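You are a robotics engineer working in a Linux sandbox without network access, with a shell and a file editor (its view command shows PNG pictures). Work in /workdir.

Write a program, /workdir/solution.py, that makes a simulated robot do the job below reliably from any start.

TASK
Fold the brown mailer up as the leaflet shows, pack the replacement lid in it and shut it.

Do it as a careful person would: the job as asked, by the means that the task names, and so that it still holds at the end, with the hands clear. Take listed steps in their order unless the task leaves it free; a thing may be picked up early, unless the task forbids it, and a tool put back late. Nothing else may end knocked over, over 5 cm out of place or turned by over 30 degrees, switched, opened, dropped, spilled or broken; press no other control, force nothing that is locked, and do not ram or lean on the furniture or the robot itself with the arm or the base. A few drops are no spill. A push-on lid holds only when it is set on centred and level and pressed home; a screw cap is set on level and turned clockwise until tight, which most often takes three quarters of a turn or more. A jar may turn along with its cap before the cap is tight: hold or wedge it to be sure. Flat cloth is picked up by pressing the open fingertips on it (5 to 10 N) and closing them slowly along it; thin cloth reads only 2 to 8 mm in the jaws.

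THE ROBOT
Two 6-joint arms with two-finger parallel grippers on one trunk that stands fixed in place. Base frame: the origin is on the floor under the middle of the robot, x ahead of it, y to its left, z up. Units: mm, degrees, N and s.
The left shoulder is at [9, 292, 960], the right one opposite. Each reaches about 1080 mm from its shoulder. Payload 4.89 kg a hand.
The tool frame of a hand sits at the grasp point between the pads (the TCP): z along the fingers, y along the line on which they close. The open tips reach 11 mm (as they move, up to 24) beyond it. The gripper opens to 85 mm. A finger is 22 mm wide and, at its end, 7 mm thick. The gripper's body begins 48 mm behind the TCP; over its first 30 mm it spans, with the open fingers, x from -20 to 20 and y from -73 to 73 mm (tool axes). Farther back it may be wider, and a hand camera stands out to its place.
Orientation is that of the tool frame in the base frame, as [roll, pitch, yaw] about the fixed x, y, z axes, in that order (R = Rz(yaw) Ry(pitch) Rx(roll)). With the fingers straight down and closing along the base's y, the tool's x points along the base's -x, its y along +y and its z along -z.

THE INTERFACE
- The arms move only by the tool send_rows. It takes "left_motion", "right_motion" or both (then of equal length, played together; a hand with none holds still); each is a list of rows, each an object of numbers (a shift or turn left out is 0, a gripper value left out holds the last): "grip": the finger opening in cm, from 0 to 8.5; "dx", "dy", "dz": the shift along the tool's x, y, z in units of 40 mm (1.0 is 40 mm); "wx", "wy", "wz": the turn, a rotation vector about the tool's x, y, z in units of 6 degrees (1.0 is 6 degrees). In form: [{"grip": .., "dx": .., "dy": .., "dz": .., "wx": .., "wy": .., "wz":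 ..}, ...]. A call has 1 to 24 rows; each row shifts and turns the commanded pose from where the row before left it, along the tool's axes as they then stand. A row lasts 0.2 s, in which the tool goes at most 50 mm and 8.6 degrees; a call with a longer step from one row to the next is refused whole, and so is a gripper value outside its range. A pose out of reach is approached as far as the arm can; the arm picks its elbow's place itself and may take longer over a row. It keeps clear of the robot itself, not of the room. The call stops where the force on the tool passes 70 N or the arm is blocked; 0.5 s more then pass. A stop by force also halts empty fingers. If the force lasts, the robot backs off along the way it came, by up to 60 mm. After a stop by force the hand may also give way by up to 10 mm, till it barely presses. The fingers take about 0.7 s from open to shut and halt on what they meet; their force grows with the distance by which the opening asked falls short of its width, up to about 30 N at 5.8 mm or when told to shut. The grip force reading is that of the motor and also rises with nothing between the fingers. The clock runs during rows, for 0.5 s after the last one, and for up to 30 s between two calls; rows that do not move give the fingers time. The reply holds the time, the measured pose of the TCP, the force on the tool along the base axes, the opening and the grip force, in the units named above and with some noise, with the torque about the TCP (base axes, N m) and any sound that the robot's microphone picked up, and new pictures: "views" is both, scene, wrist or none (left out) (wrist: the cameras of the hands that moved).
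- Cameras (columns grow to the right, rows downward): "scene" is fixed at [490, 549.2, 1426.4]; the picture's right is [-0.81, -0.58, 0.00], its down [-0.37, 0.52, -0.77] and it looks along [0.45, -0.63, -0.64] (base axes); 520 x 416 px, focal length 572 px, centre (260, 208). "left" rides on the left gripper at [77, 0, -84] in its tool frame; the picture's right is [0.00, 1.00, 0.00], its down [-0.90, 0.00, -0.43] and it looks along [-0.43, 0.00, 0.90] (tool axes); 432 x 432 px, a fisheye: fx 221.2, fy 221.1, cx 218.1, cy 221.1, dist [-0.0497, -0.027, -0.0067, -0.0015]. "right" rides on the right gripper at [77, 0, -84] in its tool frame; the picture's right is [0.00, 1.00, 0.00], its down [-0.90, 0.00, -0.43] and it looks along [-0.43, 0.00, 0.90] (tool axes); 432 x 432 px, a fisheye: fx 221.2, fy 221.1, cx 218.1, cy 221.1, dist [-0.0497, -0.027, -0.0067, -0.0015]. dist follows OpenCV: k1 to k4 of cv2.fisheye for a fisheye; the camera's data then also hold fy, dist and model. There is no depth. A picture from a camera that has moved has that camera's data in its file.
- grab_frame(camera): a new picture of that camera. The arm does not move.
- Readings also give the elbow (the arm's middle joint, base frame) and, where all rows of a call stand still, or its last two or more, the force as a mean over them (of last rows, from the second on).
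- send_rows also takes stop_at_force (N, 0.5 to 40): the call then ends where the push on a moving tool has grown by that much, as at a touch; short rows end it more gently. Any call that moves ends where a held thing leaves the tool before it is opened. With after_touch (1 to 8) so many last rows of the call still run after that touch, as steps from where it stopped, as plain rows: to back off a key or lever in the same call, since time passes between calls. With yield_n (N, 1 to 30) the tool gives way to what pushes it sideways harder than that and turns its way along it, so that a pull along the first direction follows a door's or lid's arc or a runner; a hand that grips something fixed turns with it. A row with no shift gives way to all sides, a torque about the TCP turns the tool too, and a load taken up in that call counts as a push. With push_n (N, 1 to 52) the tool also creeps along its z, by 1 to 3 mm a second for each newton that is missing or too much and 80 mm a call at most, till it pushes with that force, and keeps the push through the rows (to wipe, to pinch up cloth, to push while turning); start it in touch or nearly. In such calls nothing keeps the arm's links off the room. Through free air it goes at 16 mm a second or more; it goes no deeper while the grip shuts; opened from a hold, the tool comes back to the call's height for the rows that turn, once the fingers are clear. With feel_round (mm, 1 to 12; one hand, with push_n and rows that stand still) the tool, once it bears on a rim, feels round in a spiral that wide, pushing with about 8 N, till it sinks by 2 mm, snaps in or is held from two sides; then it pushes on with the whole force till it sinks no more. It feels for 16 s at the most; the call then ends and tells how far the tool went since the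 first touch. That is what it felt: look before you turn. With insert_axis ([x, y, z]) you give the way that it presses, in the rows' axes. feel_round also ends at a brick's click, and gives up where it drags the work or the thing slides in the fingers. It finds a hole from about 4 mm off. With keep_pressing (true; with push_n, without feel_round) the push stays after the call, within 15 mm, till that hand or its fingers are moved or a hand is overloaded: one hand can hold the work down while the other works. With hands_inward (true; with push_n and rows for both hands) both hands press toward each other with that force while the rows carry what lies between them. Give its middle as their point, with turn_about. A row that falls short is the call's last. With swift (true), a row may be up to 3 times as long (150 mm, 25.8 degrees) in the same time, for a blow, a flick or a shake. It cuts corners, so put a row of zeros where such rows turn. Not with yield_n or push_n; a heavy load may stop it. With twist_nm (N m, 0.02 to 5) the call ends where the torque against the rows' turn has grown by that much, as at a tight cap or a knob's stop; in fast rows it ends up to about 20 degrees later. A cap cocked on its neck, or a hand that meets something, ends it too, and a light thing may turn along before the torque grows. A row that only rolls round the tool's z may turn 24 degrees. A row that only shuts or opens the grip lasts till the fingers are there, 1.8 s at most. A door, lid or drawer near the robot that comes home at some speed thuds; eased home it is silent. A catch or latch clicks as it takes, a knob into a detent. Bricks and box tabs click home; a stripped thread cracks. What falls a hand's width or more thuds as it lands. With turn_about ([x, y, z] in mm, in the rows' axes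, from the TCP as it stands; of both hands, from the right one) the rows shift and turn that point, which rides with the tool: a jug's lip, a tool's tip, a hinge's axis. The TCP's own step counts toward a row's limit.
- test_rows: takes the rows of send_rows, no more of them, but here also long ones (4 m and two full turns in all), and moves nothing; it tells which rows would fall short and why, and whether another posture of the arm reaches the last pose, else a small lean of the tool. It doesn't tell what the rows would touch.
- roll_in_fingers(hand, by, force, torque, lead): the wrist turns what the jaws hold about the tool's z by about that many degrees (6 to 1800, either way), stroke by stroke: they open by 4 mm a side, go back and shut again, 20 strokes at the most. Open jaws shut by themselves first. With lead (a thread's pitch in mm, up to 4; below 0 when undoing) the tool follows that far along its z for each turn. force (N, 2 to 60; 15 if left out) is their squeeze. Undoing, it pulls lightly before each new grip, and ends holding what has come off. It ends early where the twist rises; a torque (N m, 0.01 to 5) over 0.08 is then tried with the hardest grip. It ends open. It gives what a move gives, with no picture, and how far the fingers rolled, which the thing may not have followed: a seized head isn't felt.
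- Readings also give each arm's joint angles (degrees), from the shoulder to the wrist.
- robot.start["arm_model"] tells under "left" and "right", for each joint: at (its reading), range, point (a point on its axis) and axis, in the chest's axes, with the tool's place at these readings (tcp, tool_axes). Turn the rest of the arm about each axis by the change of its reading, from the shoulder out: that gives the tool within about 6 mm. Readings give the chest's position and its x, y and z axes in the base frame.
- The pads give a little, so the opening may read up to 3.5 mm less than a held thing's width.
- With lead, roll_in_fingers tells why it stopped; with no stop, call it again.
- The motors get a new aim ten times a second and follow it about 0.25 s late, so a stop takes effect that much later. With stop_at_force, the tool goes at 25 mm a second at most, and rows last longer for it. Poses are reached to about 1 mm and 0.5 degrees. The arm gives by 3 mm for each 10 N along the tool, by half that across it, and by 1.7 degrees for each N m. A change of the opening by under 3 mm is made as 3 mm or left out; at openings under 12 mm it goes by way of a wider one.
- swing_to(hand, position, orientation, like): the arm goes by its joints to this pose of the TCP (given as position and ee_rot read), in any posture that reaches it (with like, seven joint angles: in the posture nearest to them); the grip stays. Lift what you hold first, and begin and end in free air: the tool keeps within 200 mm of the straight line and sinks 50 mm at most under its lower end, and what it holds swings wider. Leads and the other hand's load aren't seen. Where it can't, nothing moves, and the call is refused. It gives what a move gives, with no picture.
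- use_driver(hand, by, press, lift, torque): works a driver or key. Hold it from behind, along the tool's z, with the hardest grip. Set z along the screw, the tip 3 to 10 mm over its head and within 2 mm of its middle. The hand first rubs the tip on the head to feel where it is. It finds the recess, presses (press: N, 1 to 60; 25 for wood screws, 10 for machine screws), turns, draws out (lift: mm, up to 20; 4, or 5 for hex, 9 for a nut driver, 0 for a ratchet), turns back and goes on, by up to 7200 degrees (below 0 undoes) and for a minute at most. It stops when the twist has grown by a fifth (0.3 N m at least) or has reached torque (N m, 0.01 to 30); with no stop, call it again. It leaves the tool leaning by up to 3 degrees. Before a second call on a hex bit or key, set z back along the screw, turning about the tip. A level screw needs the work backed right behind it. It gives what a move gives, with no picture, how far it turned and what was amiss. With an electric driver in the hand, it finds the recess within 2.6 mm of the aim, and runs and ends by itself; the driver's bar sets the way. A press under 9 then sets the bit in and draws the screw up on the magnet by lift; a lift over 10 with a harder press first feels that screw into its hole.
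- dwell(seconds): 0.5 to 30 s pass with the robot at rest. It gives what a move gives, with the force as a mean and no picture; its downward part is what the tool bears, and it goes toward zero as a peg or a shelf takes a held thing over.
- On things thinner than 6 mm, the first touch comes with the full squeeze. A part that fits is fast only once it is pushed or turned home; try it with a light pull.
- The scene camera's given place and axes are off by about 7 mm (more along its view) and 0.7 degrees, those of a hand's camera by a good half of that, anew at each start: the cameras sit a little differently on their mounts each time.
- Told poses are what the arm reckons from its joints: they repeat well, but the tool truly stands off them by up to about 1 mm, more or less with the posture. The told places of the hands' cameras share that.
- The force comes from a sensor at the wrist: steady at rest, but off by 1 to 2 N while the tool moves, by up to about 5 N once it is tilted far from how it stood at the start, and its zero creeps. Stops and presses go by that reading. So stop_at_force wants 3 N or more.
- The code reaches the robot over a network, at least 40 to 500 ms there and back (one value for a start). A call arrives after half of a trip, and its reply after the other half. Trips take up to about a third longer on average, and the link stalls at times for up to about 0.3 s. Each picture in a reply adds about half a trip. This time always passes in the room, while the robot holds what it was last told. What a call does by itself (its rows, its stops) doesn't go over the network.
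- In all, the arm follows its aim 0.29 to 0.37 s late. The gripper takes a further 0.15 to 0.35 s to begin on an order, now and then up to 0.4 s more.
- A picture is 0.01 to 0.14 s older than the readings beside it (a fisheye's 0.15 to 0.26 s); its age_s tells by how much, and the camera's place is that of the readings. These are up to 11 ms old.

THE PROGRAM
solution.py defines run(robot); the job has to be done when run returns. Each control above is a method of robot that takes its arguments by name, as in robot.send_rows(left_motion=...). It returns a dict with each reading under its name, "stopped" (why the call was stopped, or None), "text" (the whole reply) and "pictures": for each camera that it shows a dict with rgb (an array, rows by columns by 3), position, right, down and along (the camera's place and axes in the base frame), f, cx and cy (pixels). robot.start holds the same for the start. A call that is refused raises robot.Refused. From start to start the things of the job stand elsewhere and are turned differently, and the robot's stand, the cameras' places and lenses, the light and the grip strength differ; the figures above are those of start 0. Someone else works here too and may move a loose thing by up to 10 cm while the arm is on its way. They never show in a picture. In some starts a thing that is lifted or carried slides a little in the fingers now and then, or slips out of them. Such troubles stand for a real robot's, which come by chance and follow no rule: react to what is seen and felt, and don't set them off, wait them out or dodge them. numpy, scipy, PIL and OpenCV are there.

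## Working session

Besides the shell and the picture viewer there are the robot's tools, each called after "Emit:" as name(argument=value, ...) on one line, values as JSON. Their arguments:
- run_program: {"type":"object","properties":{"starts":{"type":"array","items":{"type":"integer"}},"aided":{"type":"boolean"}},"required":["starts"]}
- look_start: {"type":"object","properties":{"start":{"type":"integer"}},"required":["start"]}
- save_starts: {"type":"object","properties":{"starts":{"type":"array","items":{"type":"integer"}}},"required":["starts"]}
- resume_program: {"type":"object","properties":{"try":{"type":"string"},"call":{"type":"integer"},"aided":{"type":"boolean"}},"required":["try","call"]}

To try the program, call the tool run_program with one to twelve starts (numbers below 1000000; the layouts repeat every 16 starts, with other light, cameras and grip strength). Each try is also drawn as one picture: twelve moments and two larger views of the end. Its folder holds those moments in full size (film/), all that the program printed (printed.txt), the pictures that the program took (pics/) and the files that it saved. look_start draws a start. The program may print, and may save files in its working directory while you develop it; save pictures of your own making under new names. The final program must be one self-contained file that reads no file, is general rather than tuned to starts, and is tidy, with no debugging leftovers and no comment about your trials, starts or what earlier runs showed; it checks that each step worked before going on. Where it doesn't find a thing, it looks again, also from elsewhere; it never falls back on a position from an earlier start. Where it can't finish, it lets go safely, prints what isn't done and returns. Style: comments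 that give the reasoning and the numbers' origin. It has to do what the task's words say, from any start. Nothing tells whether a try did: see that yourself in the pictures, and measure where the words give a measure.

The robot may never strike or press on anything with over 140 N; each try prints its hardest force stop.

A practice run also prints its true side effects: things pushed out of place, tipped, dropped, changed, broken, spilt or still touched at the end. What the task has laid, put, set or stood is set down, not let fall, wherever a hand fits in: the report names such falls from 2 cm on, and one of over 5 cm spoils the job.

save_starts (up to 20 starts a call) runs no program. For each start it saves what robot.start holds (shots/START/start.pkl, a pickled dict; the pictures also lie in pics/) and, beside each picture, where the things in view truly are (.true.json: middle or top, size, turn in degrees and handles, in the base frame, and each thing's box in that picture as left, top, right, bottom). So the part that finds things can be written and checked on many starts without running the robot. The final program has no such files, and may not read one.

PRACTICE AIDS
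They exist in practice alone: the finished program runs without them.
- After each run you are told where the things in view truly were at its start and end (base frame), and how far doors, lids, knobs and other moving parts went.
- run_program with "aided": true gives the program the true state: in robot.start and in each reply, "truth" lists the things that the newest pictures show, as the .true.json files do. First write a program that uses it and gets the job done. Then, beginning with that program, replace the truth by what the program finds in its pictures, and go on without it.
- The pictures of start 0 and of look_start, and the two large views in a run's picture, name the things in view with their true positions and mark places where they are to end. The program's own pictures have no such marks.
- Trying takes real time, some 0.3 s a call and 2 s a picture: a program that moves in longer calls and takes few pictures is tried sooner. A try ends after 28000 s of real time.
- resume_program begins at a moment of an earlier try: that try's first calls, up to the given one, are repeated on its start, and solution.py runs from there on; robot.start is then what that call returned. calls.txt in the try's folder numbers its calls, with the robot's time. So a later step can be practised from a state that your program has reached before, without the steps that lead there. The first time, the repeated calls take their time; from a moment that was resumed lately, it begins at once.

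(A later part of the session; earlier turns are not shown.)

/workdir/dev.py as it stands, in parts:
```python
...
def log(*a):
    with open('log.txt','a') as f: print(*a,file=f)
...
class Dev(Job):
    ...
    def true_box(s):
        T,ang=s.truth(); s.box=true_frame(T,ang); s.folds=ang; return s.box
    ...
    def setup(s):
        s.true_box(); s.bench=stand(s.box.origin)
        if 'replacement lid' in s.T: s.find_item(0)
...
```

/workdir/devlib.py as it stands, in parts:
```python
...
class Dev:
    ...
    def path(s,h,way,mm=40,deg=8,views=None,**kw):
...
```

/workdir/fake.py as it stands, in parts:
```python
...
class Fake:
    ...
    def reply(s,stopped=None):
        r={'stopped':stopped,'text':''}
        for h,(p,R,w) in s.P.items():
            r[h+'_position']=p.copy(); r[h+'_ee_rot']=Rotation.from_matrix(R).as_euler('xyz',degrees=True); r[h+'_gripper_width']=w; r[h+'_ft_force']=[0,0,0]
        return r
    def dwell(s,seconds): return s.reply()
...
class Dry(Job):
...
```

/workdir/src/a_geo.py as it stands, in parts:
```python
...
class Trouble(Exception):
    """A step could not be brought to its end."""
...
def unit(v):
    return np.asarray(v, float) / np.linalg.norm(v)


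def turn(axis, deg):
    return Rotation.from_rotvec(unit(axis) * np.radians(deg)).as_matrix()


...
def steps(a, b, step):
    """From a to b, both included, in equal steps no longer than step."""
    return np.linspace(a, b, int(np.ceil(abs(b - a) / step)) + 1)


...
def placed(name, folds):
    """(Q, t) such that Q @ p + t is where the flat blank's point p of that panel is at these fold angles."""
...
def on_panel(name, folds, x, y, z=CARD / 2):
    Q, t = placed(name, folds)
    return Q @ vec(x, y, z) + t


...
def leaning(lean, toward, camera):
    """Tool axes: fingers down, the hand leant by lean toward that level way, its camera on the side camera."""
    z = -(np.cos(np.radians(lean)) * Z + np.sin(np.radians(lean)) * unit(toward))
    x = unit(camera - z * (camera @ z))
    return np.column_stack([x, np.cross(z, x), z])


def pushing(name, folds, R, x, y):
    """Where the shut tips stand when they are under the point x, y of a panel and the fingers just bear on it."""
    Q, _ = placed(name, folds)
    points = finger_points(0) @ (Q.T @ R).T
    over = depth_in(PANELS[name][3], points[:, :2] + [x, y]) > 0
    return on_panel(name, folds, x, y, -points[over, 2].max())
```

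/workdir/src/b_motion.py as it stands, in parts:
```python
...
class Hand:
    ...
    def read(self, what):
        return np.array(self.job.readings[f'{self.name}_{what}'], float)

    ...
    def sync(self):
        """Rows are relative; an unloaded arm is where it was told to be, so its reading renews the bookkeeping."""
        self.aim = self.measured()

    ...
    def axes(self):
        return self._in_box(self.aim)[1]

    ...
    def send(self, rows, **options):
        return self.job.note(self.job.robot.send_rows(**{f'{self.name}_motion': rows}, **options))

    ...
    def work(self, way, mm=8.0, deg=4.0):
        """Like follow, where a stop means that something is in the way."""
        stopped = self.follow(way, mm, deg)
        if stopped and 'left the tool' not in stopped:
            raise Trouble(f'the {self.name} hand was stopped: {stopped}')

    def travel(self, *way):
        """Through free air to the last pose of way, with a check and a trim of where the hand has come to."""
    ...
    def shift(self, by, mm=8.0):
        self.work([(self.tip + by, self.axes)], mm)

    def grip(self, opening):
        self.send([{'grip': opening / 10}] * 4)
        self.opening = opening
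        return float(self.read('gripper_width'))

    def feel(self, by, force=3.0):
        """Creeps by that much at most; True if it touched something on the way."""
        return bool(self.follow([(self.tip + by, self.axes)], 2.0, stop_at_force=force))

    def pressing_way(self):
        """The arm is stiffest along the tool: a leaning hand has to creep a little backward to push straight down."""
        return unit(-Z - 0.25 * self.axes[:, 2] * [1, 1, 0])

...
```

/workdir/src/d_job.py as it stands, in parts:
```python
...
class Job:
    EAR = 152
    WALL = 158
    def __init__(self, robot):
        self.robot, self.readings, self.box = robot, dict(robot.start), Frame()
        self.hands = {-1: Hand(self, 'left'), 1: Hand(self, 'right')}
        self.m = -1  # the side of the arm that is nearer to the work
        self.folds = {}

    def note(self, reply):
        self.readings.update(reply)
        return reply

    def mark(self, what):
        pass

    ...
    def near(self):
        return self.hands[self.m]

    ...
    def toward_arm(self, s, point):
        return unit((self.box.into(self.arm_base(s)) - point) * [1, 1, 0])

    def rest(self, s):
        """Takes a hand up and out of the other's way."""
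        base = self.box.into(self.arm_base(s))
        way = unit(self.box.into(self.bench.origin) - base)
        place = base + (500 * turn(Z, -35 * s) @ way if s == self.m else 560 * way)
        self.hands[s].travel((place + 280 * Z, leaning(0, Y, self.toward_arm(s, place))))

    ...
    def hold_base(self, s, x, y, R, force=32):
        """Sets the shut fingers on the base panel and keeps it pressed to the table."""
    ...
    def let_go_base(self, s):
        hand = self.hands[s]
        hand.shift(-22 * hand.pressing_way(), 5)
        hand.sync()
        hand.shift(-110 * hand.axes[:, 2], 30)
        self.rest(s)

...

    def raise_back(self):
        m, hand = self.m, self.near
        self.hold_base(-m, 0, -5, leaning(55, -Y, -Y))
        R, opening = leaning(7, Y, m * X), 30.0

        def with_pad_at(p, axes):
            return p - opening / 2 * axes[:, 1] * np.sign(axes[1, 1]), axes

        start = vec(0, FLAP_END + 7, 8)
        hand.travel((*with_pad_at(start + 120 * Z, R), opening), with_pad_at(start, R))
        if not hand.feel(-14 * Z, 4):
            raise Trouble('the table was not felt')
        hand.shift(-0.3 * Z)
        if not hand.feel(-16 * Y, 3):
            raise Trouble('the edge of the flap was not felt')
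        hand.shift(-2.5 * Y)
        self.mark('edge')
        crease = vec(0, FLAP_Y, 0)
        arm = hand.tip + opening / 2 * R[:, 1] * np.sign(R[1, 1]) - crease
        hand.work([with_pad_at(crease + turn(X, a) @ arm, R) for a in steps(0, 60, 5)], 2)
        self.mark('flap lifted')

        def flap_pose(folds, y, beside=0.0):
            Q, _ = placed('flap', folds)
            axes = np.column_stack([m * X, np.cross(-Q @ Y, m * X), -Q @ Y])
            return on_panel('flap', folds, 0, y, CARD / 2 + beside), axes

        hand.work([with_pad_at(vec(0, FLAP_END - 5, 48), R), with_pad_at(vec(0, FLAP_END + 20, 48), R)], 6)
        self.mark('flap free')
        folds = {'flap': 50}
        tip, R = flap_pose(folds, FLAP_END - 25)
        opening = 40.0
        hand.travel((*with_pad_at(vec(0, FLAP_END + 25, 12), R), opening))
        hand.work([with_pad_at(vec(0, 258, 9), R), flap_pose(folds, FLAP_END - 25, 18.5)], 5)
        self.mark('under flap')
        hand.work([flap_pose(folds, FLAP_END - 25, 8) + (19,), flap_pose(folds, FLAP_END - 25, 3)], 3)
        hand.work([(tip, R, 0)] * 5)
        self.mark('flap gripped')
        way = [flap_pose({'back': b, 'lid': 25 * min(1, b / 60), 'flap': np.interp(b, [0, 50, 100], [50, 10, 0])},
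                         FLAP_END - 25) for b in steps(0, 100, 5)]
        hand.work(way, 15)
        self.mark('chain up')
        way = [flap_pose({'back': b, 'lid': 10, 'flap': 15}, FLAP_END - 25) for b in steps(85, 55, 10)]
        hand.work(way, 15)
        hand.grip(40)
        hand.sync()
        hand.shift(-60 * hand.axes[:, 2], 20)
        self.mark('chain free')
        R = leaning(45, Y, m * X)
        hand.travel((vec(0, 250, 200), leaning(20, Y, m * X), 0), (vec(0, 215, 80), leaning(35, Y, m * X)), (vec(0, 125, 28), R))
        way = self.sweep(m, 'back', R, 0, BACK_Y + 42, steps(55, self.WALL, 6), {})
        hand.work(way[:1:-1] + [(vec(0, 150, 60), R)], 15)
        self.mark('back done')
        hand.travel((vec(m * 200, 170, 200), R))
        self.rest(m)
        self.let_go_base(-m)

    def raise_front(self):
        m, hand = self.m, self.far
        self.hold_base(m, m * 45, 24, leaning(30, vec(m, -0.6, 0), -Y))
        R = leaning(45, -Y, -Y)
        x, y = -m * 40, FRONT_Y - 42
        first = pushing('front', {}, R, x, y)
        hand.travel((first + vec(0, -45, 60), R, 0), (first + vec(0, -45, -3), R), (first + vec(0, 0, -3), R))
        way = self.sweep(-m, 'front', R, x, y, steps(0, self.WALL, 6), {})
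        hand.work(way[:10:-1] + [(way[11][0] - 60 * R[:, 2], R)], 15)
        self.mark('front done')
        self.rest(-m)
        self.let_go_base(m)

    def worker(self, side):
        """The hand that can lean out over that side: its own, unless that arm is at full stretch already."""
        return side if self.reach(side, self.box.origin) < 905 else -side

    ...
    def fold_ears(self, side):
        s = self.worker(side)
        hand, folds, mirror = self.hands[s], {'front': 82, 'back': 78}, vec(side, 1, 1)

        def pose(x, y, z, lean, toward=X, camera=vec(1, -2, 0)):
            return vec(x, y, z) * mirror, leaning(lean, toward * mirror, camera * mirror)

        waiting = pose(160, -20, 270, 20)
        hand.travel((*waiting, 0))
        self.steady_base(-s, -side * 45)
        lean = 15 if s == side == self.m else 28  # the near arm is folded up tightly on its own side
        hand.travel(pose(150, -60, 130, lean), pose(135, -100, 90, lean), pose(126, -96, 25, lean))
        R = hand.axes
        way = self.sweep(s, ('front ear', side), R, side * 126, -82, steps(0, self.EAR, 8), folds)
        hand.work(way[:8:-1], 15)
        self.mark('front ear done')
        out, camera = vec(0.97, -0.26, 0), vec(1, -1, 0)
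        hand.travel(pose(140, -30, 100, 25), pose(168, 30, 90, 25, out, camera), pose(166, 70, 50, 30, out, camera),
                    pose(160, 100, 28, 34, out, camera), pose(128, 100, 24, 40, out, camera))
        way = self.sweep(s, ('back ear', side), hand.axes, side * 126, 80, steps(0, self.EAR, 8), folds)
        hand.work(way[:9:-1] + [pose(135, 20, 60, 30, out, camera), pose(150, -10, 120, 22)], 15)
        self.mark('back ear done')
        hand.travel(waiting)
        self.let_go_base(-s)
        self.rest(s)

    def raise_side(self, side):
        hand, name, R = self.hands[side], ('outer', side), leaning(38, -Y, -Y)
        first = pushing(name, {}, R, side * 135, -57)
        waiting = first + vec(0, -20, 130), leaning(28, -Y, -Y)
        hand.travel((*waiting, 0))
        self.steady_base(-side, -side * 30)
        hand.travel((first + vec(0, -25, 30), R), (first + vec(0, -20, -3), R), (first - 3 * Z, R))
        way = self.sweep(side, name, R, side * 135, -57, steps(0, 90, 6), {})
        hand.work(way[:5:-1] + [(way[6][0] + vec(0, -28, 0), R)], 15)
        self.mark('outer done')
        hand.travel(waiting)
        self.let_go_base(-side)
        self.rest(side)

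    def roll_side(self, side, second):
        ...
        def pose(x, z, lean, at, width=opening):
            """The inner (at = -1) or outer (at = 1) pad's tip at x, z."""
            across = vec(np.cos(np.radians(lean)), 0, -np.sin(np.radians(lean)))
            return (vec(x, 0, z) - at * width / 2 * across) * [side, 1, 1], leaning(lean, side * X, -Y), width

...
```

Emit:
resume_program(try="021_start3", call=94, aided=true)

```text
start 3: the program ran to its end; ended at 272 s after 104 calls; force stops 0; side effects: none; picture: runs/025_start3/film.png
truly, at the start (base frame, mm): brown mailer middle [598.0, 566.0, 741.0], turned 8.0 degrees; replacement lid middle [691.0, 350.0, 756.0], turned 157.0 degrees; brown mailer inside top [597.0, 570.0, 743.0], turned 8.0 degrees; brown mailer left wall top middle [444.0, 544.0, 741.0], turned to 0.0 degrees (shut 90.0, open 0.0); brown mailer left outer wall middle [476.0, 549.0, 741.0], turned to -0.0 degrees (shut 90.0, open 0.0); brown mailer left inner wall middle [413.0, 540.0, 741.0], turned to 0.0 degrees (shut 90.0, open 0.0); brown mailer left back ear middle [472.0, 633.0, 741.0], turned to 0.0 degrees (shut 90.0, open 0.0); brown mailer left front ear middle [496.0, 467.0, 741.0], turned to -0.0 degrees (shut 90.0, open 0.0); brown mailer back wall middle [586.0, 651.0, 741.0], turned to -0.0 degrees (shut 90.0, open 0.0); brown mailer left lid wing middle [471.0, 720.0, 741.0], turned to 0.0 degrees (shut 90.0, open 0.0); brown mailer front wall middle [610.0, 482.0, 741.0], turned to 0.0 degrees (shut 90.0, open 0.0); brown mailer lid middle [574.0, 734.0, 741.0], turned to -0.0 degrees (shut 90.0, open 0.0); brown mailer right outer wall middle [719.0, 584.0, 741.0], turned to -0.0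 degrees (shut 90.0, open 0.0); brown mailer right back ear middle [699.0, 666.0, 741.0], turned to 0.0 degrees (shut 90.0, open 0.0); brown mailer tuck flap middle [562.0, 814.0, 741.0], turned to -0.0 degrees (shut 90.0, open 0.0); brown mailer right front ear middle [723.0, 499.0, 741.0], turned to -0.0 degrees (shut 90.0, open 0.0)
truly, at the end (base frame, mm): brown mailer middle [572.0, 366.0, 742.0], turned -44.0 degrees; replacement lid middle [920.0, 339.0, 756.0], turned 163.0 degrees; brown mailer inside top [574.0, 369.0, 743.0], turned -44.0 degrees; brown mailer left lid wing middle [615.0, 561.0, 742.0], turned to 0.0 degrees (shut 90.0, open 0.0); brown mailer left back ear middle [547.0, 506.0, 742.0], turned to 0.0 degrees (shut 90.0, open 0.0); brown mailer left inner wall middle [437.0, 495.0, 742.0], turned to 0.0 degrees (shut 90.0, open 0.0); brown mailer left wall top middle [460.0, 473.0, 742.0], turned to 0.0 degrees (shut 90.0, open 0.0); brown mailer left outer wall middle [483.0, 451.0, 742.0], turned to 0.1 degrees (shut 90.0, open 0.0); brown mailer left front ear middle [446.0, 400.0, 769.0], turned to -8.4 degrees (shut 90.0, open 0.0); brown mailer lid middle [689.0, 489.0, 742.0], turned to -0.0 degrees (shut 90.0, open 0.0); brown mailer back wall middle [631.0, 428.0, 742.0], turned to 0.0 degrees (shut 90.0, open 0.0); brown mailer tuck flap middle [744.0, 546.0, 742.0], turned to 0.0 degrees (shut 90.0, open 0.0); brown mailer right front ear middle [611.0, 242.0, 769.0], turned to -8.4 degrees (shut 90.0, open 0.0); brown mailer front wall middle [531.0, 324.0, 770.0], turned to 85.1 degrees (shut 90.0, open 0.0)
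truly, parts that move: brown mailer left wall top turns from 90 (shut) to 0 (open) degrees: 0 at the start, 0 to 0 on the way, 0 at the end; brown mailer left outer wall turns from 90 (shut) to 0 (open) degrees: -0 at the start, -0 to 0.1 on the way, 0.1 at the end; brown mailer left inner wall turns from 90 (shut) to 0 (open) degrees: 0 at the start, 0 to 0 on the way, 0 at the end; brown mailer left back ear turns from 90 (shut) to 0 (open) degrees: 0 at the start, 0 to 0.1 on the way, 0 at the end; brown mailer left front ear turns from 90 (shut) to 0 (open) degrees: -0 at the start, -20.2 to -0 on the way, -8.4 at the end; brown mailer back wall turns from 90 (shut) to 0 (open) degrees: -0 at the start, -0 to -0 on the way, 0 at the end; brown mailer left lid wing turns from 90 (shut) to 0 (open) degrees: 0 at the start, 0 to 0 on the way, 0 at the end; brown mailer front wall turns from 90 (shut) to 0 (open) degrees: 0 at the start, 0 to 143.6 on the way, 85.1 at the end
```

```bash
cd /workdir && ./lastlog 220
```

```text
/workdir/runs/025_start3/
#20 edge: off [-0.2 -0.8] -0.0 |  | l F[0 2 3] w30.4 r F[ 2  2 32] w0.0
#25 flap lifted: off [-0.2 -1. ] 0.0 |  | l F[0 0 0] w30.0 r F[ 2  1 33] w0.0
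#29 flap free: off [-0.2 -1. ] 0.0 |  | l F[0 0 0] w30.0 r F[ 2  2 32] w0.0
#36 under flap: off [-0.3 -1.1] -0.1 |  | l F[0 1 1] w40.0 r F[ 2  1 32] w0.0
#41 flap gripped: off [-0.3 -1.3] -0.1 |  | l F[0 1 2] w0.0 r F[ 2  0 32] w0.0
#46 chain up: off [-0.3 -1.3] -0.1 |  | l F[ 0  0 -2] w0.0 r F[ 2  0 32] w0.0
#52 chain free: off [-0.3 -1.5] -0.0 |  | l F[0 0 1] w40.0 r F[ 2  0 32] w0.0
#59 back held: off [-0.4 -1.6] -0.1 |  | l F[0 1 2] w0.0 r F[ 2 -1 33] w0.0
#63 back done: off [-0.4 -1.6] -0.0 |  | l F[0 1 1] w0.0 r F[ 2 -1 33] w0.0
#89 front held: off [-0.1  1. ] 0.5 | Lfe=-20 Rfe=-20 front=144 | l F[ 1  2 31] w0.0 r F[ 2 -9  8] w0.0
#93 front done: off [-0.1  1. ] 0.4 | Lfe=-8 Rfe=-8 front=85 | l F[ 1  1 32] w0.0 r F[ 1 -2 -1] w0.0
#104 end: off [-0.2  0.6] 0.4 | Lfe=-8 Rfe=-8 front=85 | l F[0 0 0] w0.0 r F[-1  0  0] w0.0
```

```bash
cd /workdir && python3 - <<'EOF'
p='/workdir/src/b_motion.py'; s=open(p).read()
s=s.replace("    def pressing_way(self):",'''    def bear(self, way, force, limit):
        """Steps along way until the resting hand pushes that much harder; False if limit mm did not get it there."""
        before, gone = self.force, 0.0
        while gone < limit:
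            missing = force - (before - self.force) @ way
            if missing < 0.6:
                return True
            step = min(0.45 * missing, 3.0)  # the arm and fingers give by about 0.45 mm a newton
            self.shift(step * way)
            gone += step
        return False

    def pressing_way(self):''')
open(p,'w').write(s)
p='/workdir/src/d_job.py'; s=open(p).read()
a=s.index("        hand.shift(-0.3 * Z)\n"); b=s.index("        def flap_pose(")
s=s[:a]+'''        hand.shift(-0.3 * Z)
        if not hand.bear(-Y, 9, 22):
            raise Trouble('the edge of the flap was not felt')
        self.mark('edge')
        crease = vec(0, FLAP_Y, 0)
        arm = hand.tip + opening / 2 * R[:, 1] * np.sign(R[1, 1]) - crease
        hand.work([with_pad_at(crease + turn(X, a) @ arm, R) for a in steps(0, 20, 5)], 2)
        self.mark('flap lifted')
        hand.work([with_pad_at(crease + vec(0, 36, 21), R)], 2)
        self.mark('flap lifted')
        hand.work([with_pad_at(crease + vec(0, 22, 22), R)], 2)
        self.mark('flap lifted')

'''+s[b:]
a=s.index("        hand.work([with_pad_at(vec(0, FLAP_END - 5, 48), R)"); b=s.index("        hand.work([(tip, R, 0)] * 5)")
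s=s[:a]+'''        folds = {'flap': 72}
        tip, R = flap_pose(folds, FLAP_END - 25)
        hand.work([flap_pose(folds, FLAP_END - 25, 13)], 4)
        self.mark('under flap')
        hand.work([flap_pose(folds, FLAP_END - 25, 6) + (15,), flap_pose(folds, FLAP_END - 25, 2)], 3)
'''+s[b:]
s=s.replace("[50, 10, 0]","[72, 15, 0]")
s=s.replace("BACK_Y + 42, steps(55, self.WALL, 6), {})\n","BACK_Y + 45, steps(55, 138, 6), {}, 0.5)\n        self.flatten(m, 'back')\n")
s=s.replace("x, y, steps(0, self.WALL, 6), {})\n","x, y, steps(0, 138, 6), {}, 0.5)\n        self.flatten(-m, 'front')\n")
s=s.replace("FRONT_Y - 42\n","FRONT_Y - 45\n")
s=s.replace("    def raise_back(self):",'''    def flatten(self, s, name):
        hand = self.hands[s]
        way = placed(name, {name: 160})[0] @ Z
        for f in (10, 15, 20, 28):
            hand.send([{}] * 15, push_n=f, keep_pressing=True, insert_axis=[float(v) for v in hand.axes.T @ way])
            self.mark(f'{name} {f} tip {hand.true_tip}')
        hand.sync()

    def raise_back(self):''')
open(p,'w').write(s)
EOF
```

```text
(no output)
```

Emit:
resume_program(try="021_start3", call=94, aided=true)

```text
start 3: the program ran to its end; ended at 277 s after 145 calls; force stops 0; side effects: none; picture: runs/026_start3/film.png
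truly, at the start (base frame, mm): brown mailer middle [598.0, 566.0, 741.0], turned 8.0 degrees; replacement lid middle [691.0, 350.0, 756.0], turned 157.0 degrees; brown mailer inside top [597.0, 570.0, 743.0], turned 8.0 degrees; brown mailer left wall top middle [444.0, 544.0, 741.0], turned to 0.0 degrees (shut 90.0, open 0.0); brown mailer left outer wall middle [476.0, 549.0, 741.0], turned to -0.0 degrees (shut 90.0, open 0.0); brown mailer left inner wall middle [413.0, 540.0, 741.0], turned to 0.0 degrees (shut 90.0, open 0.0); brown mailer left back ear middle [472.0, 633.0, 741.0], turned to 0.0 degrees (shut 90.0, open 0.0); brown mailer left front ear middle [496.0, 467.0, 741.0], turned to -0.0 degrees (shut 90.0, open 0.0); brown mailer back wall middle [586.0, 651.0, 741.0], turned to -0.0 degrees (shut 90.0, open 0.0); brown mailer left lid wing middle [471.0, 720.0, 741.0], turned to 0.0 degrees (shut 90.0, open 0.0); brown mailer front wall middle [610.0, 482.0, 741.0], turned to 0.0 degrees (shut 90.0, open 0.0); brown mailer lid middle [574.0, 734.0, 741.0], turned to -0.0 degrees (shut 90.0, open 0.0); brown mailer right outer wall middle [719.0, 584.0, 741.0], turned to -0.0 degrees (shut 90.0, open 0.0); brown mailer right back ear middle [699.0, 666.0, 741.0], turned to 0.0 degrees (shut 90.0, open 0.0); brown mailer tuck flap middle [562.0, 814.0, 741.0], turned to -0.0 degrees (shut 90.0, open 0.0); brown mailer right front ear middle [723.0, 499.0, 741.0], turned to -0.0 degrees (shut 90.0, open 0.0)
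truly, at the end (base frame, mm): brown mailer middle [571.0, 366.0, 741.0], turned -44.0 degrees; replacement lid middle [920.0, 339.0, 756.0], turned 163.0 degrees; brown mailer inside top [574.0, 369.0, 743.0], turned -44.0 degrees; brown mailer left lid wing middle [616.0, 561.0, 742.0], turned to 0.2 degrees (shut 90.0, open 0.0); brown mailer left back ear middle [547.0, 507.0, 742.0], turned to 0.0 degrees (shut 90.0, open 0.0); brown mailer left inner wall middle [437.0, 496.0, 742.0], turned to 0.0 degrees (shut 90.0, open 0.0); brown mailer left wall top middle [460.0, 474.0, 742.0], turned to 0.0 degrees (shut 90.0, open 0.0); brown mailer left outer wall middle [483.0, 452.0, 742.0], turned to 0.1 degrees (shut 90.0, open 0.0); brown mailer left front ear middle [443.0, 392.0, 770.0], turned to -38.4 degrees (shut 90.0, open 0.0); brown mailer tuck flap middle [742.0, 542.0, 755.0], turned to 33.1 degrees (shut 90.0, open 0.0); brown mailer lid middle [689.0, 488.0, 742.0], turned to -0.0 degrees (shut 90.0, open 0.0); brown mailer back wall middle [631.0, 428.0, 742.0], turned to 0.0 degrees (shut 90.0, open 0.0); brown mailer right front ear middle [600.0, 239.0, 770.0], turned to -38.4 degrees (shut 90.0, open 0.0); brown mailer front wall middle [533.0, 327.0, 770.0], turned to 92.6 degrees (shut 90.0, open 0.0)
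truly, parts that move: brown mailer left wall top turns from 90 (shut) to 0 (open) degrees: 0 at the start, 0 to 0 on the way, 0 at the end; brown mailer left outer wall turns from 90 (shut) to 0 (open) degrees: -0 at the start, -0 to 0.1 on the way, 0.1 at the end; brown mailer left inner wall turns from 90 (shut) to 0 (open) degrees: 0 at the start, 0 to 0 on the way, 0 at the end; brown mailer left back ear turns from 90 (shut) to 0 (open) degrees: 0 at the start, 0 to 0 on the way, 0 at the end; brown mailer left front ear turns from 90 (shut) to 0 (open) degrees: -0 at the start, -76.8 to -0 on the way, -38.4 at the end; brown mailer back wall turns from 90 (shut) to 0 (open) degrees: -0 at the start, -0.1 to 1 on the way, 0 at the end; brown mailer left lid wing turns from 90 (shut) to 0 (open) degrees: 0 at the start, 0 to 0.2 on the way, 0.2 at the end; brown mailer front wall turns from 90 (shut) to 0 (open) degrees: 0 at the start, 0 to 160.7 on the way, 92.6 at the end
```

```bash
cd /workdir && ./lastlog 220
```

```text
/workdir/runs/026_start3/
#26 edge: off [-0.2 -1. ] 0.0 |  | l F[-1  8  1] w31.6 r F[ 2  1 33] w0.0
#30 flap lifted: off [-0.2 -1.4] 0.0 | flap=2 lid=3 | l F[ 0 12  0] w32.0 r F[ 2  0 33] w0.0
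#34 flap lifted: off [-0.2 -3.2] -0.1 | flap=9 lid=5 | l F[ 0 17  2] w33.5 r F[ 2 -6 34] w0.0
#38 flap lifted: off [-0.3 -4. ] -0.1 | flap=36 | l F[-1 24 13] w35.2 r F[ 3 -8 34] w0.0
#42 under flap: off [-0.3 -4.1] -0.1 | flap=51 | l F[-1 27 26] w34.8 r F[ 3 -8 34] w0.0
#47 flap gripped: off [-0.4 -4.6] -0.2 | flap=58 | l F[-3 27 33] w0.0 r F[ 3 -9 33] w0.0
   STOP stopped in row 6 (left hand): the held thing left the tool; the commanded pose is now the measured one
#51 chain up: off [-0.4 -4.6] -0.2 | flap=33 | l F[0 0 1] w0.0 r F[ 2 -9 34] w0.0
#58 chain free: off [-0.5 -3.9] -0.1 |  | l F[0 1 0] w40.0 r F[ 2 -7 33] w0.0
#65 back held: off [-0.6 -3.7] -0.1 |  | l F[0 1 2] w0.0 r F[ 2 -6 33] w0.0
#69 back 10 tip [ 0.3 17.  14.3]: off [-0.7 -3.6] -0.1 |  | l F[0 2 2] w0.0 r F[ 2 -6 33] w0.0
#73 back 15 tip [ 0.5 14.3  5.9]: off [-0.6 -3.5] -0.1 |  | l F[-2  3 16] w0.0 r F[ 2 -5 33] w0.0
#77 back 20 tip [ 0.5 14.2  5.8]: off [-0.6 -3.5] -0.1 |  | l F[-4  5 18] w0.0 r F[ 2 -5 33] w0.0
#81 back 28 tip [ 0.5 14.2  5.8]: off [-0.5 -3.6] -0.2 |  | l F[-3  6 27] w0.0 r F[ 2 -5 33] w0.0
#85 back done: off [-0.7 -3.4] -0.1 | flap=33 | l F[0 1 1] w0.0 r F[ 2 -6 34] w0.0
#112 front held: off [-0.2  0. ] -0.0 | front=135 | l F[ 4  1 31] w0.0 r F[ 1 -5  2] w0.0
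#116 front 10 tip [ 40.2 -24.3  34.5]: off [-0.2  0.1] 0.0 | Lfe=-4 Rfe=-4 front=137 | l F[ 3  2 30] w0.0 r F[ 1 -6  5] w0.0
#120 front 15 tip [ 40.3 -22.2  32.2]: off [-0.2  0.3] 0.1 | Lfe=-14 Rfe=-14 front=141 | l F[ 3  2 30] w0.0 r F[ 1 -7  9] w0.0
#124 front 20 tip [ 40.  -20.   29.6]: off [-0.3  0.4] 0.1 | Lfe=-28 Rfe=-28 front=147 | l F[ 3  2 30] w0.0 r F[ 1 -5 14] w0.0
#128 front 28 tip [ 40.  -15.9  22.1]: off [-0.2  0.5] 0.2 | Lfe=-77 Rfe=-77 front=161 | l F[ 3  3 30] w0.0 r F[  1 -10  21] w0.0
#132 front done: off [-0.2  0.4] 0.2 | Lfe=-38 Rfe=-38 front=93 | l F[ 3  2 31] w0.0 r F[ 2 -2 -2] w0.0
#145 end: off [-0.2  0.3] 0.2 | Lfe=-38 Rfe=-38 flap=33 front=93 | l F[0 0 0] w0.0 r F[-1  0 -1] w0.0
```

```bash
cd /workdir
python3 - <<'EOF'
p='/workdir/src/d_job.py'; s=open(p).read()
a=s.index("    def flatten(self"); b=s.index("    def worker(self")
s=s[:a]+'''    def overfold(self, s, name, R, x, y, first):
        """Folds the front or back wall far past upright, so that it springs back to upright.

        From 135 degrees on the ears bear on the side walls and have to be bent back, which takes a firm push.
        """
        hand = self.hands[s]
        way = [(pushing(name, {name: a}, R, x, y), R) for a in steps(first, 140, 6)]
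        hand.work(way)
        along = hand.axes.T @ placed(name, {name: 160})[0] @ Z
        for _ in range(3):
            hand.send([{}] * 20, push_n=21, keep_pressing=True, insert_axis=[float(v) for v in along])
        self.mark(f'{name} held {hand.true_tip}')
        hand.sync()
        return [pose for pose, a in zip(way, steps(first, 140, 6)) if a > 66][::-1]

    def lift_flap(self, x):
        """Raises the flap by its edge, which sticks to the pad of an open finger, and leaves it standing ajar."""
        hand, R, opening = self.near, leaning(7, Y, self.m * X), 30.0
        pad = -self.m * opening / 2 * R[:, 1] * np.sign(-self.m * R[1, 1])
        start = vec(x, FLAP_END + 7, 8) - pad
        hand.travel((start + 110 * Z, R, opening), (start, R))
        if not hand.feel(-14 * Z, 4):
            raise Trouble('the table was not felt')
        hand.shift(-0.3 * Z)
        if hand.bear(-Y, 9, 22):
            self.mark('edge')
            crease = vec(x, FLAP_Y, 0)
            arm = hand.tip + pad - crease
            hand.work([(crease + turn(X, a) @ arm - pad, R) for a in steps(0, 55, 5)], 2)
            self.note(self.robot.dwell(seconds=3))
            self.mark('flap lifted')
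        hand.work([(vec(x, FLAP_END - 3, 50) - pad, R), (vec(x, FLAP_END + 25, 60) - pad, R)], 6)

    def on_flap(self, folds, beside=0.0):
        """The pose that pinches the flap 25 mm from its end, along its plane."""
        along = -placed('flap', folds)[0] @ Y
        return (on_panel('flap', folds, 0, FLAP_END - 25, CARD / 2 + beside),
                np.column_stack([self.m * X, np.cross(along, self.m * X), along]))

    def pinch_flap(self):
        hand, folds = self.near, {'flap': 50}
        tip, R = self.on_flap(folds)
        pad = 20 * R[:, 1] * np.sign(R[1, 1])
        hand.travel((vec(0, FLAP_END + 15, 40) - pad, R, 40), (vec(0, FLAP_END + 12, 7.5) - pad, R))
        hand.work([(vec(0, FLAP_END - 18, 7.5) - pad, R), self.on_flap(folds, 18.5)], 5)
        self.mark('under flap')
        hand.work([self.on_flap(folds, 8) + (19,), self.on_flap(folds, 3)], 3)
        hand.work([(tip, R, 0)] * 5)
        self.mark('flap gripped')
        if hand.read('gripper_width') > 1.5:
            return True
        hand.work([(tip - 70 * R[:, 2], R, 30)], 15)
        return False

    def raise_back(self):
        m, hand = self.m, self.near
        self.hold_base(-m, 0, -5, leaning(55, -Y, -Y))
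        for x in (0, 25, -25, 0):
            self.lift_flap(x)
            if self.pinch_flap():
                break
        else:
            raise Trouble('the flap could not be lifted off the table')
        hand.work([self.on_flap({'back': b, 'lid': 20 * min(1, b / 60), 'flap': np.interp(b, [0, 50, 90], [50, 10, 0])})
                   for b in steps(0, 90, 5)], 15)
        self.mark('chain up')
        hand.work([self.on_flap({'back': b, 'lid': 10, 'flap': 15}) for b in steps(80, 50, 10)], 15)
        hand.grip(40)
        hand.sync()
        hand.shift(-60 * hand.axes[:, 2], 20)
        self.mark('chain free')
        R = leaning(45, Y, m * X)
        hand.travel((vec(0, 265, 190), leaning(20, Y, m * X), 0), (vec(0, 225, 70), leaning(35, Y, m * X)),
                    (vec(0, 125, 26), R))
        back = self.overfold(m, 'back', R, 0, BACK_Y + 45, 50)
        hand.work(back + [(vec(0, 130, 60), R)], 15)
        self.mark('back done')
        hand.travel((vec(m * 200, 170, 200), R))
        self.rest(m)
        self.let_go_base(-m)

    def raise_front(self):
        m, hand = self.m, self.far
        self.hold_base(m, m * 45, 24, leaning(30, vec(m, -0.6, 0), -Y))
        R, x, y = leaning(45, -Y, -Y), -m * 40, FRONT_Y - 45
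        first = pushing('front', {}, R, x, y)
        hand.travel((first + vec(0, -45, 60), R, 0), (first + vec(0, -45, -3), R), (first + vec(0, 0, -3), R))
        back = self.overfold(-m, 'front', R, x, y, 0)
        hand.work(back + [(back[-1][0] - 60 * R[:, 2], R)], 15)
        self.mark('front done')
        self.rest(-m)
        self.let_go_base(m)

'''+s[b:]
s=s.replace("    WALL = 158\n","")
s=s.replace("pad = -self.m * opening / 2 * R[:, 1] * np.sign(-self.m * R[1, 1])","pad = opening / 2 * R[:, 1] * np.sign(R[1, 1])")
open(p,'w').write(s)
EOF
cat solution.py
```

```text
import sys,time
sys.path.insert(0,'/workdir')
from dev import *
def run(robot):
    j=Dev(robot); j.setup(); j.hands[-1].opening=0
    try:
        j.raise_back(); j.true_box(); j.raise_front(); j.mark('end')
    except Trouble as e: log('TROUBLE',e); j.mark('trouble')
```

Emit:
resume_program(try="021_start3", call=94, aided=true)

```text
start 3: the program ran to its end; ended at 281 s after 111 calls; force stops 0; side effects: none; picture: runs/027_start3/film.png
truly, at the start (base frame, mm): brown mailer middle [598.0, 566.0, 741.0], turned 8.0 degrees; replacement lid middle [691.0, 350.0, 756.0], turned 157.0 degrees; brown mailer inside top [597.0, 570.0, 743.0], turned 8.0 degrees; brown mailer left wall top middle [444.0, 544.0, 741.0], turned to 0.0 degrees (shut 90.0, open 0.0); brown mailer left outer wall middle [476.0, 549.0, 741.0], turned to -0.0 degrees (shut 90.0, open 0.0); brown mailer left inner wall middle [413.0, 540.0, 741.0], turned to 0.0 degrees (shut 90.0, open 0.0); brown mailer left back ear middle [472.0, 633.0, 741.0], turned to 0.0 degrees (shut 90.0, open 0.0); brown mailer left front ear middle [496.0, 467.0, 741.0], turned to -0.0 degrees (shut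 90.0, open 0.0); brown mailer back wall middle [586.0, 651.0, 741.0], turned to -0.0 degrees (shut 90.0, open 0.0); brown mailer left lid wing middle [471.0, 720.0, 741.0], turned to 0.0 degrees (shut 90.0, open 0.0); brown mailer front wall middle [610.0, 482.0, 741.0], turned to 0.0 degrees (shut 90.0, open 0.0); brown mailer lid middle [574.0, 734.0, 741.0], turned to -0.0 degrees (shut 90.0, open 0.0); brown mailer right outer wall middle [719.0, 584.0, 741.0], turned to -0.0 degrees (shut 90.0, open 0.0); brown mailer right back ear middle [699.0, 666.0, 741.0], turned to 0.0 degrees (shut 90.0, open 0.0); brown mailer tuck flap middle [562.0, 814.0, 741.0], turned to -0.0 degrees (shut 90.0, open 0.0); brown mailer right front ear middle [723.0, 499.0, 741.0], turned to -0.0 degrees (shut 90.0, open 0.0)
truly, at the end (base frame, mm): brown mailer middle [571.0, 366.0, 741.0], turned -44.0 degrees; replacement lid middle [920.0, 339.0, 756.0], turned 163.0 degrees; brown mailer inside top [574.0, 369.0, 743.0], turned -44.0 degrees; brown mailer left lid wing middle [545.0, 488.0, 855.0], turned to 0.0 degrees (shut 90.0, open 0.0); brown mailer tuck flap middle [621.0, 418.0, 933.0], turned to 16.6 degrees (shut 90.0, open 0.0); brown mailer left back ear middle [533.0, 492.0, 768.0], turned to -9.9 degrees (shut 90.0, open 0.0); brown mailer lid middle [619.0, 416.0, 854.0], turned to -0.5 degrees (shut 90.0, open 0.0); brown mailer left inner wall middle [437.0, 496.0, 742.0], turned to 0.0 degrees (shut 90.0, open 0.0); brown mailer left wall top middle [459.0, 474.0, 742.0], turned to 0.0 degrees (shut 90.0, open 0.0); brown mailer left outer wall middle [483.0, 451.0, 742.0], turned to 0.1 degrees (shut 90.0, open 0.0); brown mailer back wall middle [612.0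, 409.0, 770.0], turned to 83.4 degrees (shut 90.0, open 0.0); brown mailer left front ear middle [444.0, 391.0, 770.0], turned to -39.4 degrees (shut 90.0, open 0.0); brown mailer right front ear middle [601.0, 240.0, 770.0], turned to -39.4 degrees (shut 90.0, open 0.0); brown mailer right lid wing middle [694.0, 345.0, 855.0], turned to 0.0 degrees (shut 90.0, open 0.0); brown mailer front wall middle [533.0, 327.0, 770.0], turned to 94.2 degrees (shut 90.0, open 0.0)
truly, parts that move: brown mailer left wall top turns from 90 (shut) to 0 (open) degrees: 0 at the start, 0 to 0 on the way, 0 at the end; brown mailer left outer wall turns from 90 (shut) to 0 (open) degrees: -0 at the start, -0 to 0.1 on the way, 0.1 at the end; brown mailer left inner wall turns from 90 (shut) to 0 (open) degrees: 0 at the start, 0 to 0 on the way, 0 at the end; brown mailer left back ear turns from 90 (shut) to 0 (open) degrees: 0 at the start, -22.9 to 0 on the way, -9.9 at the end; brown mailer left front ear turns from 90 (shut) to 0 (open) degrees: -0 at the start, -74.7 to -0 on the way, -39.4 at the end; brown mailer back wall turns from 90 (shut) to 0 (open) degrees: -0 at the start, -0.1 to 144.5 on the way, 83.4 at the end; brown mailer left lid wing turns from 90 (shut) to 0 (open) degrees: 0 at the start, 0 to 0 on the way, 0 at the end; brown mailer front wall turns from 90 (shut) to 0 (open) degrees: 0 at the start, 0 to 159.8 on the way, 94.2 at the end
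```

```bash
cd /workdir && ./lastlog 220
```

```text
/workdir/runs/027_start3/
#27 edge: off [-0.1 -1.1] 0.0 |  | l F[ 1 10  1] w31.6 r F[ 2  0 33] w0.0
#32 flap lifted: off [-0.4 -3.2] 0.1 | flap=48 | l F[-1  9  4] w31.6 r F[ 2 -6 33] w0.0
#39 under flap: off [-0.3 -3. ] 0.1 | back=3 flap=28 lid=3 | l F[0 2 1] w40.4 r F[ 2 -6 33] w0.0
#44 flap gripped: off [-0.3 -2.5] 0.1 | flap=45 lid=2 | l F[  1 -10   2] w3.2 r F[ 2 -4 33] w0.0
#49 chain up: off [-0.4 -3. ] 0.0 tilt 1 z[741.0, 743.0, 742.0, 742.0] | back=97 flap=6 lid=6 | l F[ 2  2 -2] w2.9 r F[ 2 -3 33] w0.0
#55 chain free: off [-0.3 -2.4] 0.1 | back=43 flap=19 | l F[0 1 1] w40.0 r F[ 2 -3 33] w0.0
#64 back held [ 0.2 21.1 25.9]: off [-0.3 -2.4] 0.1 | Lbe=-23 Rbe=-23 back=144 flap=15 lid=-11 | l F[ 0  5 20] w0.0 r F[ 2 -3 32] w0.0
#68 back done: off [-0.3 -2.6] 0.1 | Lbe=-10 Rbe=-10 back=85 flap=16 | l F[0 1 1] w0.0 r F[ 2 -3 33] w0.0
#97 front held [ 39.5 -16.7  22.6]: off [-0.5  0.1] 0.2 | Lbe=-10 Lfe=-75 Rbe=-10 Rfe=-75 back=84 front=160 | l F[ 3  2 31] w0.0 r F[ 0 -6 15] w0.0
#101 front done: off [-0.6  0.4] 0.3 | Lbe=-10 Lfe=-39 Rbe=-10 Rfe=-39 back=84 flap=17 front=94 | l F[ 3  1 32] w0.0 r F[ 1 -2 -1] w0.0
#111 end: off [-0.5  0. ] 0.3 | Lbe=-10 Lfe=-39 Rfe=-39 back=83 flap=17 front=94 | l F[0 0 0] w0.0 r F[-1  0  0] w0.0
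```

```bash
cd /workdir && python3 - <<'EOF'
p='/workdir/src/d_job.py'; s=open(p).read()
a=s.index("    def overfold(self"); b=s.index("    def lift_flap(self")
s=s[:a]+'''    def overfold(self, s, name, R, x, y, first, last):
        """Folds the front or back wall far past upright, so that it springs back to upright.

        From 135 degrees on the ears bear on the side walls and have to be bent back.  That takes some 20 N,
        under which the arm gives, so the last part goes by the measured pose.
        """
        hand, angles = self.hands[s], steps(first, last, 6)
        way = [(pushing(name, {name: a}, R, x, y), R) for a in angles]
        hand.work(way)
        down = placed(name, {name: last})[0] @ Z
        for _ in range(6):
            missing = (way[-1][0] - hand.true_tip) @ down
            if missing < 0.6 or -hand.force @ down > 32:
                break
            hand.shift(missing * down, 3)
        self.note(self.robot.dwell(seconds=9))
        self.mark(f'{name} held {hand.true_tip} {way[-1][0]}')
        return [pose for pose, a in zip(way, angles) if a > 72][::-1]

'''+s[b:]
s=s.replace("0, BACK_Y + 45, 50)","0, BACK_Y + 45, 50, 155)").replace("R, x, y, 0)\n","R, x, y, 0, 153)\n")
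s=s.replace("folds, mirror = self.hands[s], {'front': 82, 'back': 78}","folds, mirror = self.hands[s], {'front': 85, 'back': 84}")
s=s.replace("pose(135, -100, 90, lean), pose(126, -96, 25, lean))","pose(135, -112, 90, lean), pose(112, -112, 22, lean))")
s=s.replace("side * 126, -82, steps(0, self.EAR, 8)","side * 126, -78, steps(-40, self.EAR, 8)").replace("way[:8:-1], 15)\n        self.mark('front ear","way[:14:-1], 15)\n        self.mark('front ear")
s=s.replace("pose(160, 100, 28, 34, out, camera), pose(128, 100, 24, 40, out, camera))","pose(158, 112, 26, 35, out, camera), pose(120, 112, 20, 40, out, camera))")
s=s.replace("side * 126, 80, steps(0, self.EAR, 8)","side * 126, 76, steps(-32, self.EAR, 8)").replace("way[:9:-1] + [pose(135","way[:13:-1] + [pose(135")
s=s.replace("    def raise_side(self",'''    def square_walls(self):
        """Sets the front and back walls upright between the two hands: a crease stays where it is put within 15 degrees."""
        jobs = [(self.far, 'front', -1, leaning(45, -Y, -Y)), (self.near, 'back', 1, leaning(45, Y, self.m * X))]
        ends = [pushing(name, {name: 90.5}, R, 0, way * (BACK_Y + 42)) for _, name, way, R in jobs]
        self.near.travel((vec(self.m * 220, 150, 200), leaning(30, Y, self.m * X), 0))
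        for (hand, _, way, R), end in zip(jobs, ends):
            hand.travel((end + vec(0, way * 75, 60), R, 0), (end + way * 22 * Y, R))
        for gap in (10, 5, 2, 0):
            for (hand, _, way, R), end in zip(jobs, ends):
                hand.work([(end + way * gap * Y, R)], 3)
        self.mark('squared')
        for (hand, _, way, R), end in zip(jobs, ends):
            hand.work([(end + way * 15 * Y, R)], 4)
        for (hand, _, way, R), end in zip(jobs, ends):
            hand.travel((end + vec(0, way * 75, 60), R))
        self.near.travel((vec(self.m * 220, 150, 200), leaning(30, Y, self.m * X)))
        self.rest(1)
        self.rest(-1)

    def raise_side(self''')
open(p,'w').write(s)
EOF
cat > t1.py <<'EOF'
from fake import *
for st in 'BA':
    j=Dry(st); j.robot.panels=False
    j.pinch_flap=lambda f=j.pinch_flap: f() or True
    j.raise_back(); j.mark('end'); j.raise_front(); j.mark('end')
    j.fold_ears(1); j.mark('end'); j.fold_ears(-1); j.mark('end'); j.square_walls(); j.mark('end'); j.raise_side(-1);j.mark('end'); j.raise_side(1);j.mark('end')
EOF
time python3 t1.py | grep -v ':: $'
cat > solution.py <<'EOF'
import sys,time
sys.path.insert(0,'/workdir')
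from dev import *
def run(robot):
    j=Dev(robot); j.setup(); j.hands[-1].opening=0
    try:
        j.raise_back(); j.true_box(); j.raise_front(); j.true_box(); j.mark('walls')
        j.fold_ears(1); j.fold_ears(-1); j.true_box(); j.mark('ears'); j.square_walls(); j.true_box(); j.mark('square')
        j.raise_side(-1); j.raise_side(1); j.mark('outer'); j.true_box()
        j.roll_side(1,False)
    except Trouble as e: log('TROUBLE',e); j.mark('trouble')
EOF
```

```text
B back held [-0.  17.3 23.9] [ 0.  17.3 23.9] :: l:hands=14[ 0 17 24]
B back done :: l:hands=14[ 0 17 24]
B ('front ear', 1) held :: l:arms link.w1=7[ 124 -112  56]
A under flap :: l:reach=-122[ 0 273 20]
A flap gripped :: l:reach=-93[ 0 241 22]
A chain up :: l:reach=-142[ 0 286 76]
A back held [ 0.  17.3 23.9] [ 0.  17.3 23.9] :: l:reach=-59[ 0 225 70] l:arms upper.w3=-9[ 0 125 26] l:hands=14[ 0 17 24] l:far=15[ 0 125 26]
A back done :: l:reach=-8[ 0 130 60] l:hands=14[ 0 17 24] l:far=20[ 0 117 56] l:arms upper.w3=24[ 0 117 56]
A end :: l:reach=-59[-200 170 200]
A squared :: l:arms upper.w3=-25[ 0 102 64] l:reach=-22[ 0 137 104] r:arms w3.upper=-20[  0 -139 104] r:arms w2.upper=14[ 26 -146 123] l:far=19[-94 143 145]
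A end :: l:arms upper.w3=-77[ 0 97 64] l:arms upper.w2=-76[ 0 117 84] r:arms w3.upper=-71[  0 -139 104] l:reach=-22[ 0 137 104] r:arms w2.upper=14[ 26 -146 123] l:far=16[ 0 117 84]
real	0m6.401s
user	0m5.538s
sys	0m0.242s
```

```bash
cd /workdir
python3 - <<'EOF'
p='/workdir/src/d_job.py'; s=open(p).read()
a=s.index("    def lift_flap(self"); b=s.index("    def raise_front(self")
s=s[:a]+'''    def pinch_flap(self, x):
        """Gets the flap, which lies flat on the table, upright between the fingers; False if it slipped away."""
        hand, R = self.near, leaning(7, Y, self.m * X)  # at 7 degrees the inner finger clears the card
        crease, outward = vec(x, FLAP_Y, 0), R[:, 1] * np.sign(R[1, 1])

        def arc(start, angle, rise):
            """The flap's edge sticks to the pad, so the hand has to go round the crease with it."""
            arm = vec(0, FLAP_END - FLAP_Y, 0) if rise else start + hand.opening / 2 * outward - crease
            arm = turn(X, rise) @ arm
            hand.work([(start + turn(X, a) @ arm - arm, R) for a in steps(0, angle, 5)], 2)

        # First the very tip, riding on the table, lifts the edge and leaves the flap ajar.
        start = vec(x, FLAP_END + 7, 8) - 15 * outward
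        hand.travel((start + 100 * Z, R, 30), (start, R))
        if not hand.feel(-14 * Z, 4):
            raise Trouble('the table was not felt')
        hand.shift(-0.3 * Z)
        if hand.bear(-Y, 9, 22):
            self.mark('edge')
            arc(hand.tip, 55, 0)
            self.note(self.robot.dwell(seconds=3))
            self.mark('flap lifted')
        # Then the middle of the pad takes it further, and shutting the fingers sets it upright.
        start = vec(x, FLAP_END + 8, 4) - 28 * outward
        hand.travel((vec(x, FLAP_END - 18, 52), R), (start + 55 * Z, R, 56), (start, R))
        if hand.bear(-Y, 3.5, 24):
            self.mark('edge 2')
            arc(hand.tip, 38, 20)
            self.mark('flap up')
            tip = crease + R[:, 2] / R[2, 2] * (hand.tip[2] - 3)
            hand.work([(tip, R, 30)] * 3 + [(tip, R, 0)] * 5)
            self.mark('flap gripped')
            if hand.read('gripper_width') > 1.5:
                return True
        hand.work([(hand.tip + 60 * Z, R, 30)], 10)
        return False

    def pull_up_back(self):
        """Swings the pinched flap over the back crease with a light pull, which keeps the lid in line."""
        hand, hinge = self.near, vec(self.near.tip[0], BACK_Y, CARD / 2)
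        held = (hand.tip[2] - CARD / 2) / -hand.axes[2, 2]
        radius, rest = hand.tip[1] + held * hand.axes[1, 2] - BACK_Y, hand.force * [0, 0, 1]

        def pose(angle):
            R = leaning(7 - angle / 8, Y, self.m * X)
            return hinge + radius * turn(X, angle) @ Y - held * R[:, 2], R

        for angle in range(0, 105, 15):
            pull = (rest - hand.force) @ turn(X, angle) @ Y
            radius += np.clip(0.5 * (3.5 - pull), -4, 1.2)
            hand.work([pose(angle + a) for a in (5, 10, 15)], 10)
            self.mark(f'chain {pull:.1f} {radius:.1f}')
        self.note(self.robot.dwell(seconds=6))
        hand.work([pose(a) for a in steps(100, 70, 10)], 15)
        hand.grip(40)
        hand.sync()
        hand.shift(45 * Z, 20)

    def raise_back(self):
        m, hand = self.m, self.near
        way = unit(self.toward_arm(-m, 0 * Z) - Y)
        self.hold_base(-m, 0, -5, leaning(55, way, way))
        if not any(self.pinch_flap(x) for x in (0, 25, -25, 0)):
            raise Trouble('the flap could not be lifted off the table')
        self.pull_up_back()
        self.mark('chain free')
        R = leaning(32, Y, m * X)
        beside = vec(m * 200, 125, 70), R
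        hand.travel((vec(m * 200, 125, 240), leaning(5, Y, m * X), 0), beside, (vec(0, 120, 35), R))
        back = self.overfold(m, 'back', R, 0, BACK_Y + 45, 60, 155)
        hand.work(back + [(vec(0, 100, 50), R)], 15)
        self.mark('back done')
        hand.travel(beside, (vec(m * 220, 110, 200), leaning(10, Y, m * X)))
        self.rest(m)
        self.let_go_base(-m)

'''+s[b:]
s=s.replace("jobs = [(self.far, 'front', -1, leaning(45, -Y, -Y)), (self.near, 'back', 1, leaning(45, Y, self.m * X))]",
 "way = unit(self.toward_arm(-self.m, 0 * Z) - Y)\n        jobs = [(self.far, 'front', -1, leaning(35, way, -Y)), (self.near, 'back', 1, leaning(30, Y, self.m * X))]")
s=s.replace("vec(self.m * 220, 150, 200), leaning(30, Y, self.m * X)","vec(self.m * 220, 130, 170), leaning(20, Y, self.m * X)").replace("vec(0, way * 75, 60)","vec(0, way * 55, 50)")
open(p,'w').write(s)
EOF
sed -i 's/j.pinch_flap=lambda f=j.pinch_flap: f() or True/j.pinch_flap=lambda x,f=j.pinch_flap: f(x) or True; Hand.bear=lambda s,w,f,l: s.shift(10*w) or True; j.robot.nogrip=1/' t1.py
sed -i "s/r\[h+'_gripper_width'\]=w;/r[h+'_gripper_width']=max(w,3);/" fake.py
python3 t1.py | grep -v ':: $'
```

```text
B back held [ 0.  16.7 22.6] [ 0.  16.7 22.6] :: l:hands=12[ 0 17 23]
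B back done :: l:hands=12[ 0 17 23]
B ('front ear', 1) held :: l:arms link.w1=7[ 123 -112  56]
A back held [-0.  16.7 22.6] [ 0.  16.7 22.6] :: l:hands=10[ 0 17 23]
A back done :: l:hands=10[ 0 17 23]
A end :: l:arms upper.w3=19[ 0 120 94]
```

```bash
cd /workdir && python3 - <<'EOF'
p='/workdir/src/d_job.py'; s=open(p).read()
s=s.replace("self.hold_base(-m, 0, -5, leaning(55, way, way))","self.hold_base(-m, -m * 15, -5, leaning(55, way, way))")
s=s.replace("beside, (vec(0, 120, 35), R))","beside, (vec(m * 20, 120, 35), R))").replace("'back', R, 0, BACK_Y + 45, 60, 155)","'back', R, m * 20, BACK_Y + 45, 60, 155)").replace("back + [(vec(0, 100, 50), R)]","back + [(vec(m * 20, 100, 50), R)]")
s=s.replace("camera=vec(1, -2, 0)):","camera=-Y):")
s=s.replace("pose(135, -112, 90, lean), pose(112, -112, 22, lean))","pose(152, -100, 70, lean), pose(140, -110, 30, lean), pose(114, -110, 20, lean))")
open(p,'w').write(s)
EOF
python3 t1.py | grep -v ':: $'
```

```text
B back held [-20.   16.7  22.6] [-20.   16.7  22.6] :: l:hands=25[-20 17 23]
B back done :: l:hands=25[-20 17 23]
B ('front ear', 1) held :: l:arms cam.w1=-4[ 103 -101  19]
A back held [-20.   16.7  22.6] [-20.   16.7  22.6] :: l:hands=25[-20 17 23]
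A back done :: l:hands=25[-20 17 23]
A end :: l:arms upper.w3=19[ 0 120 94]
```

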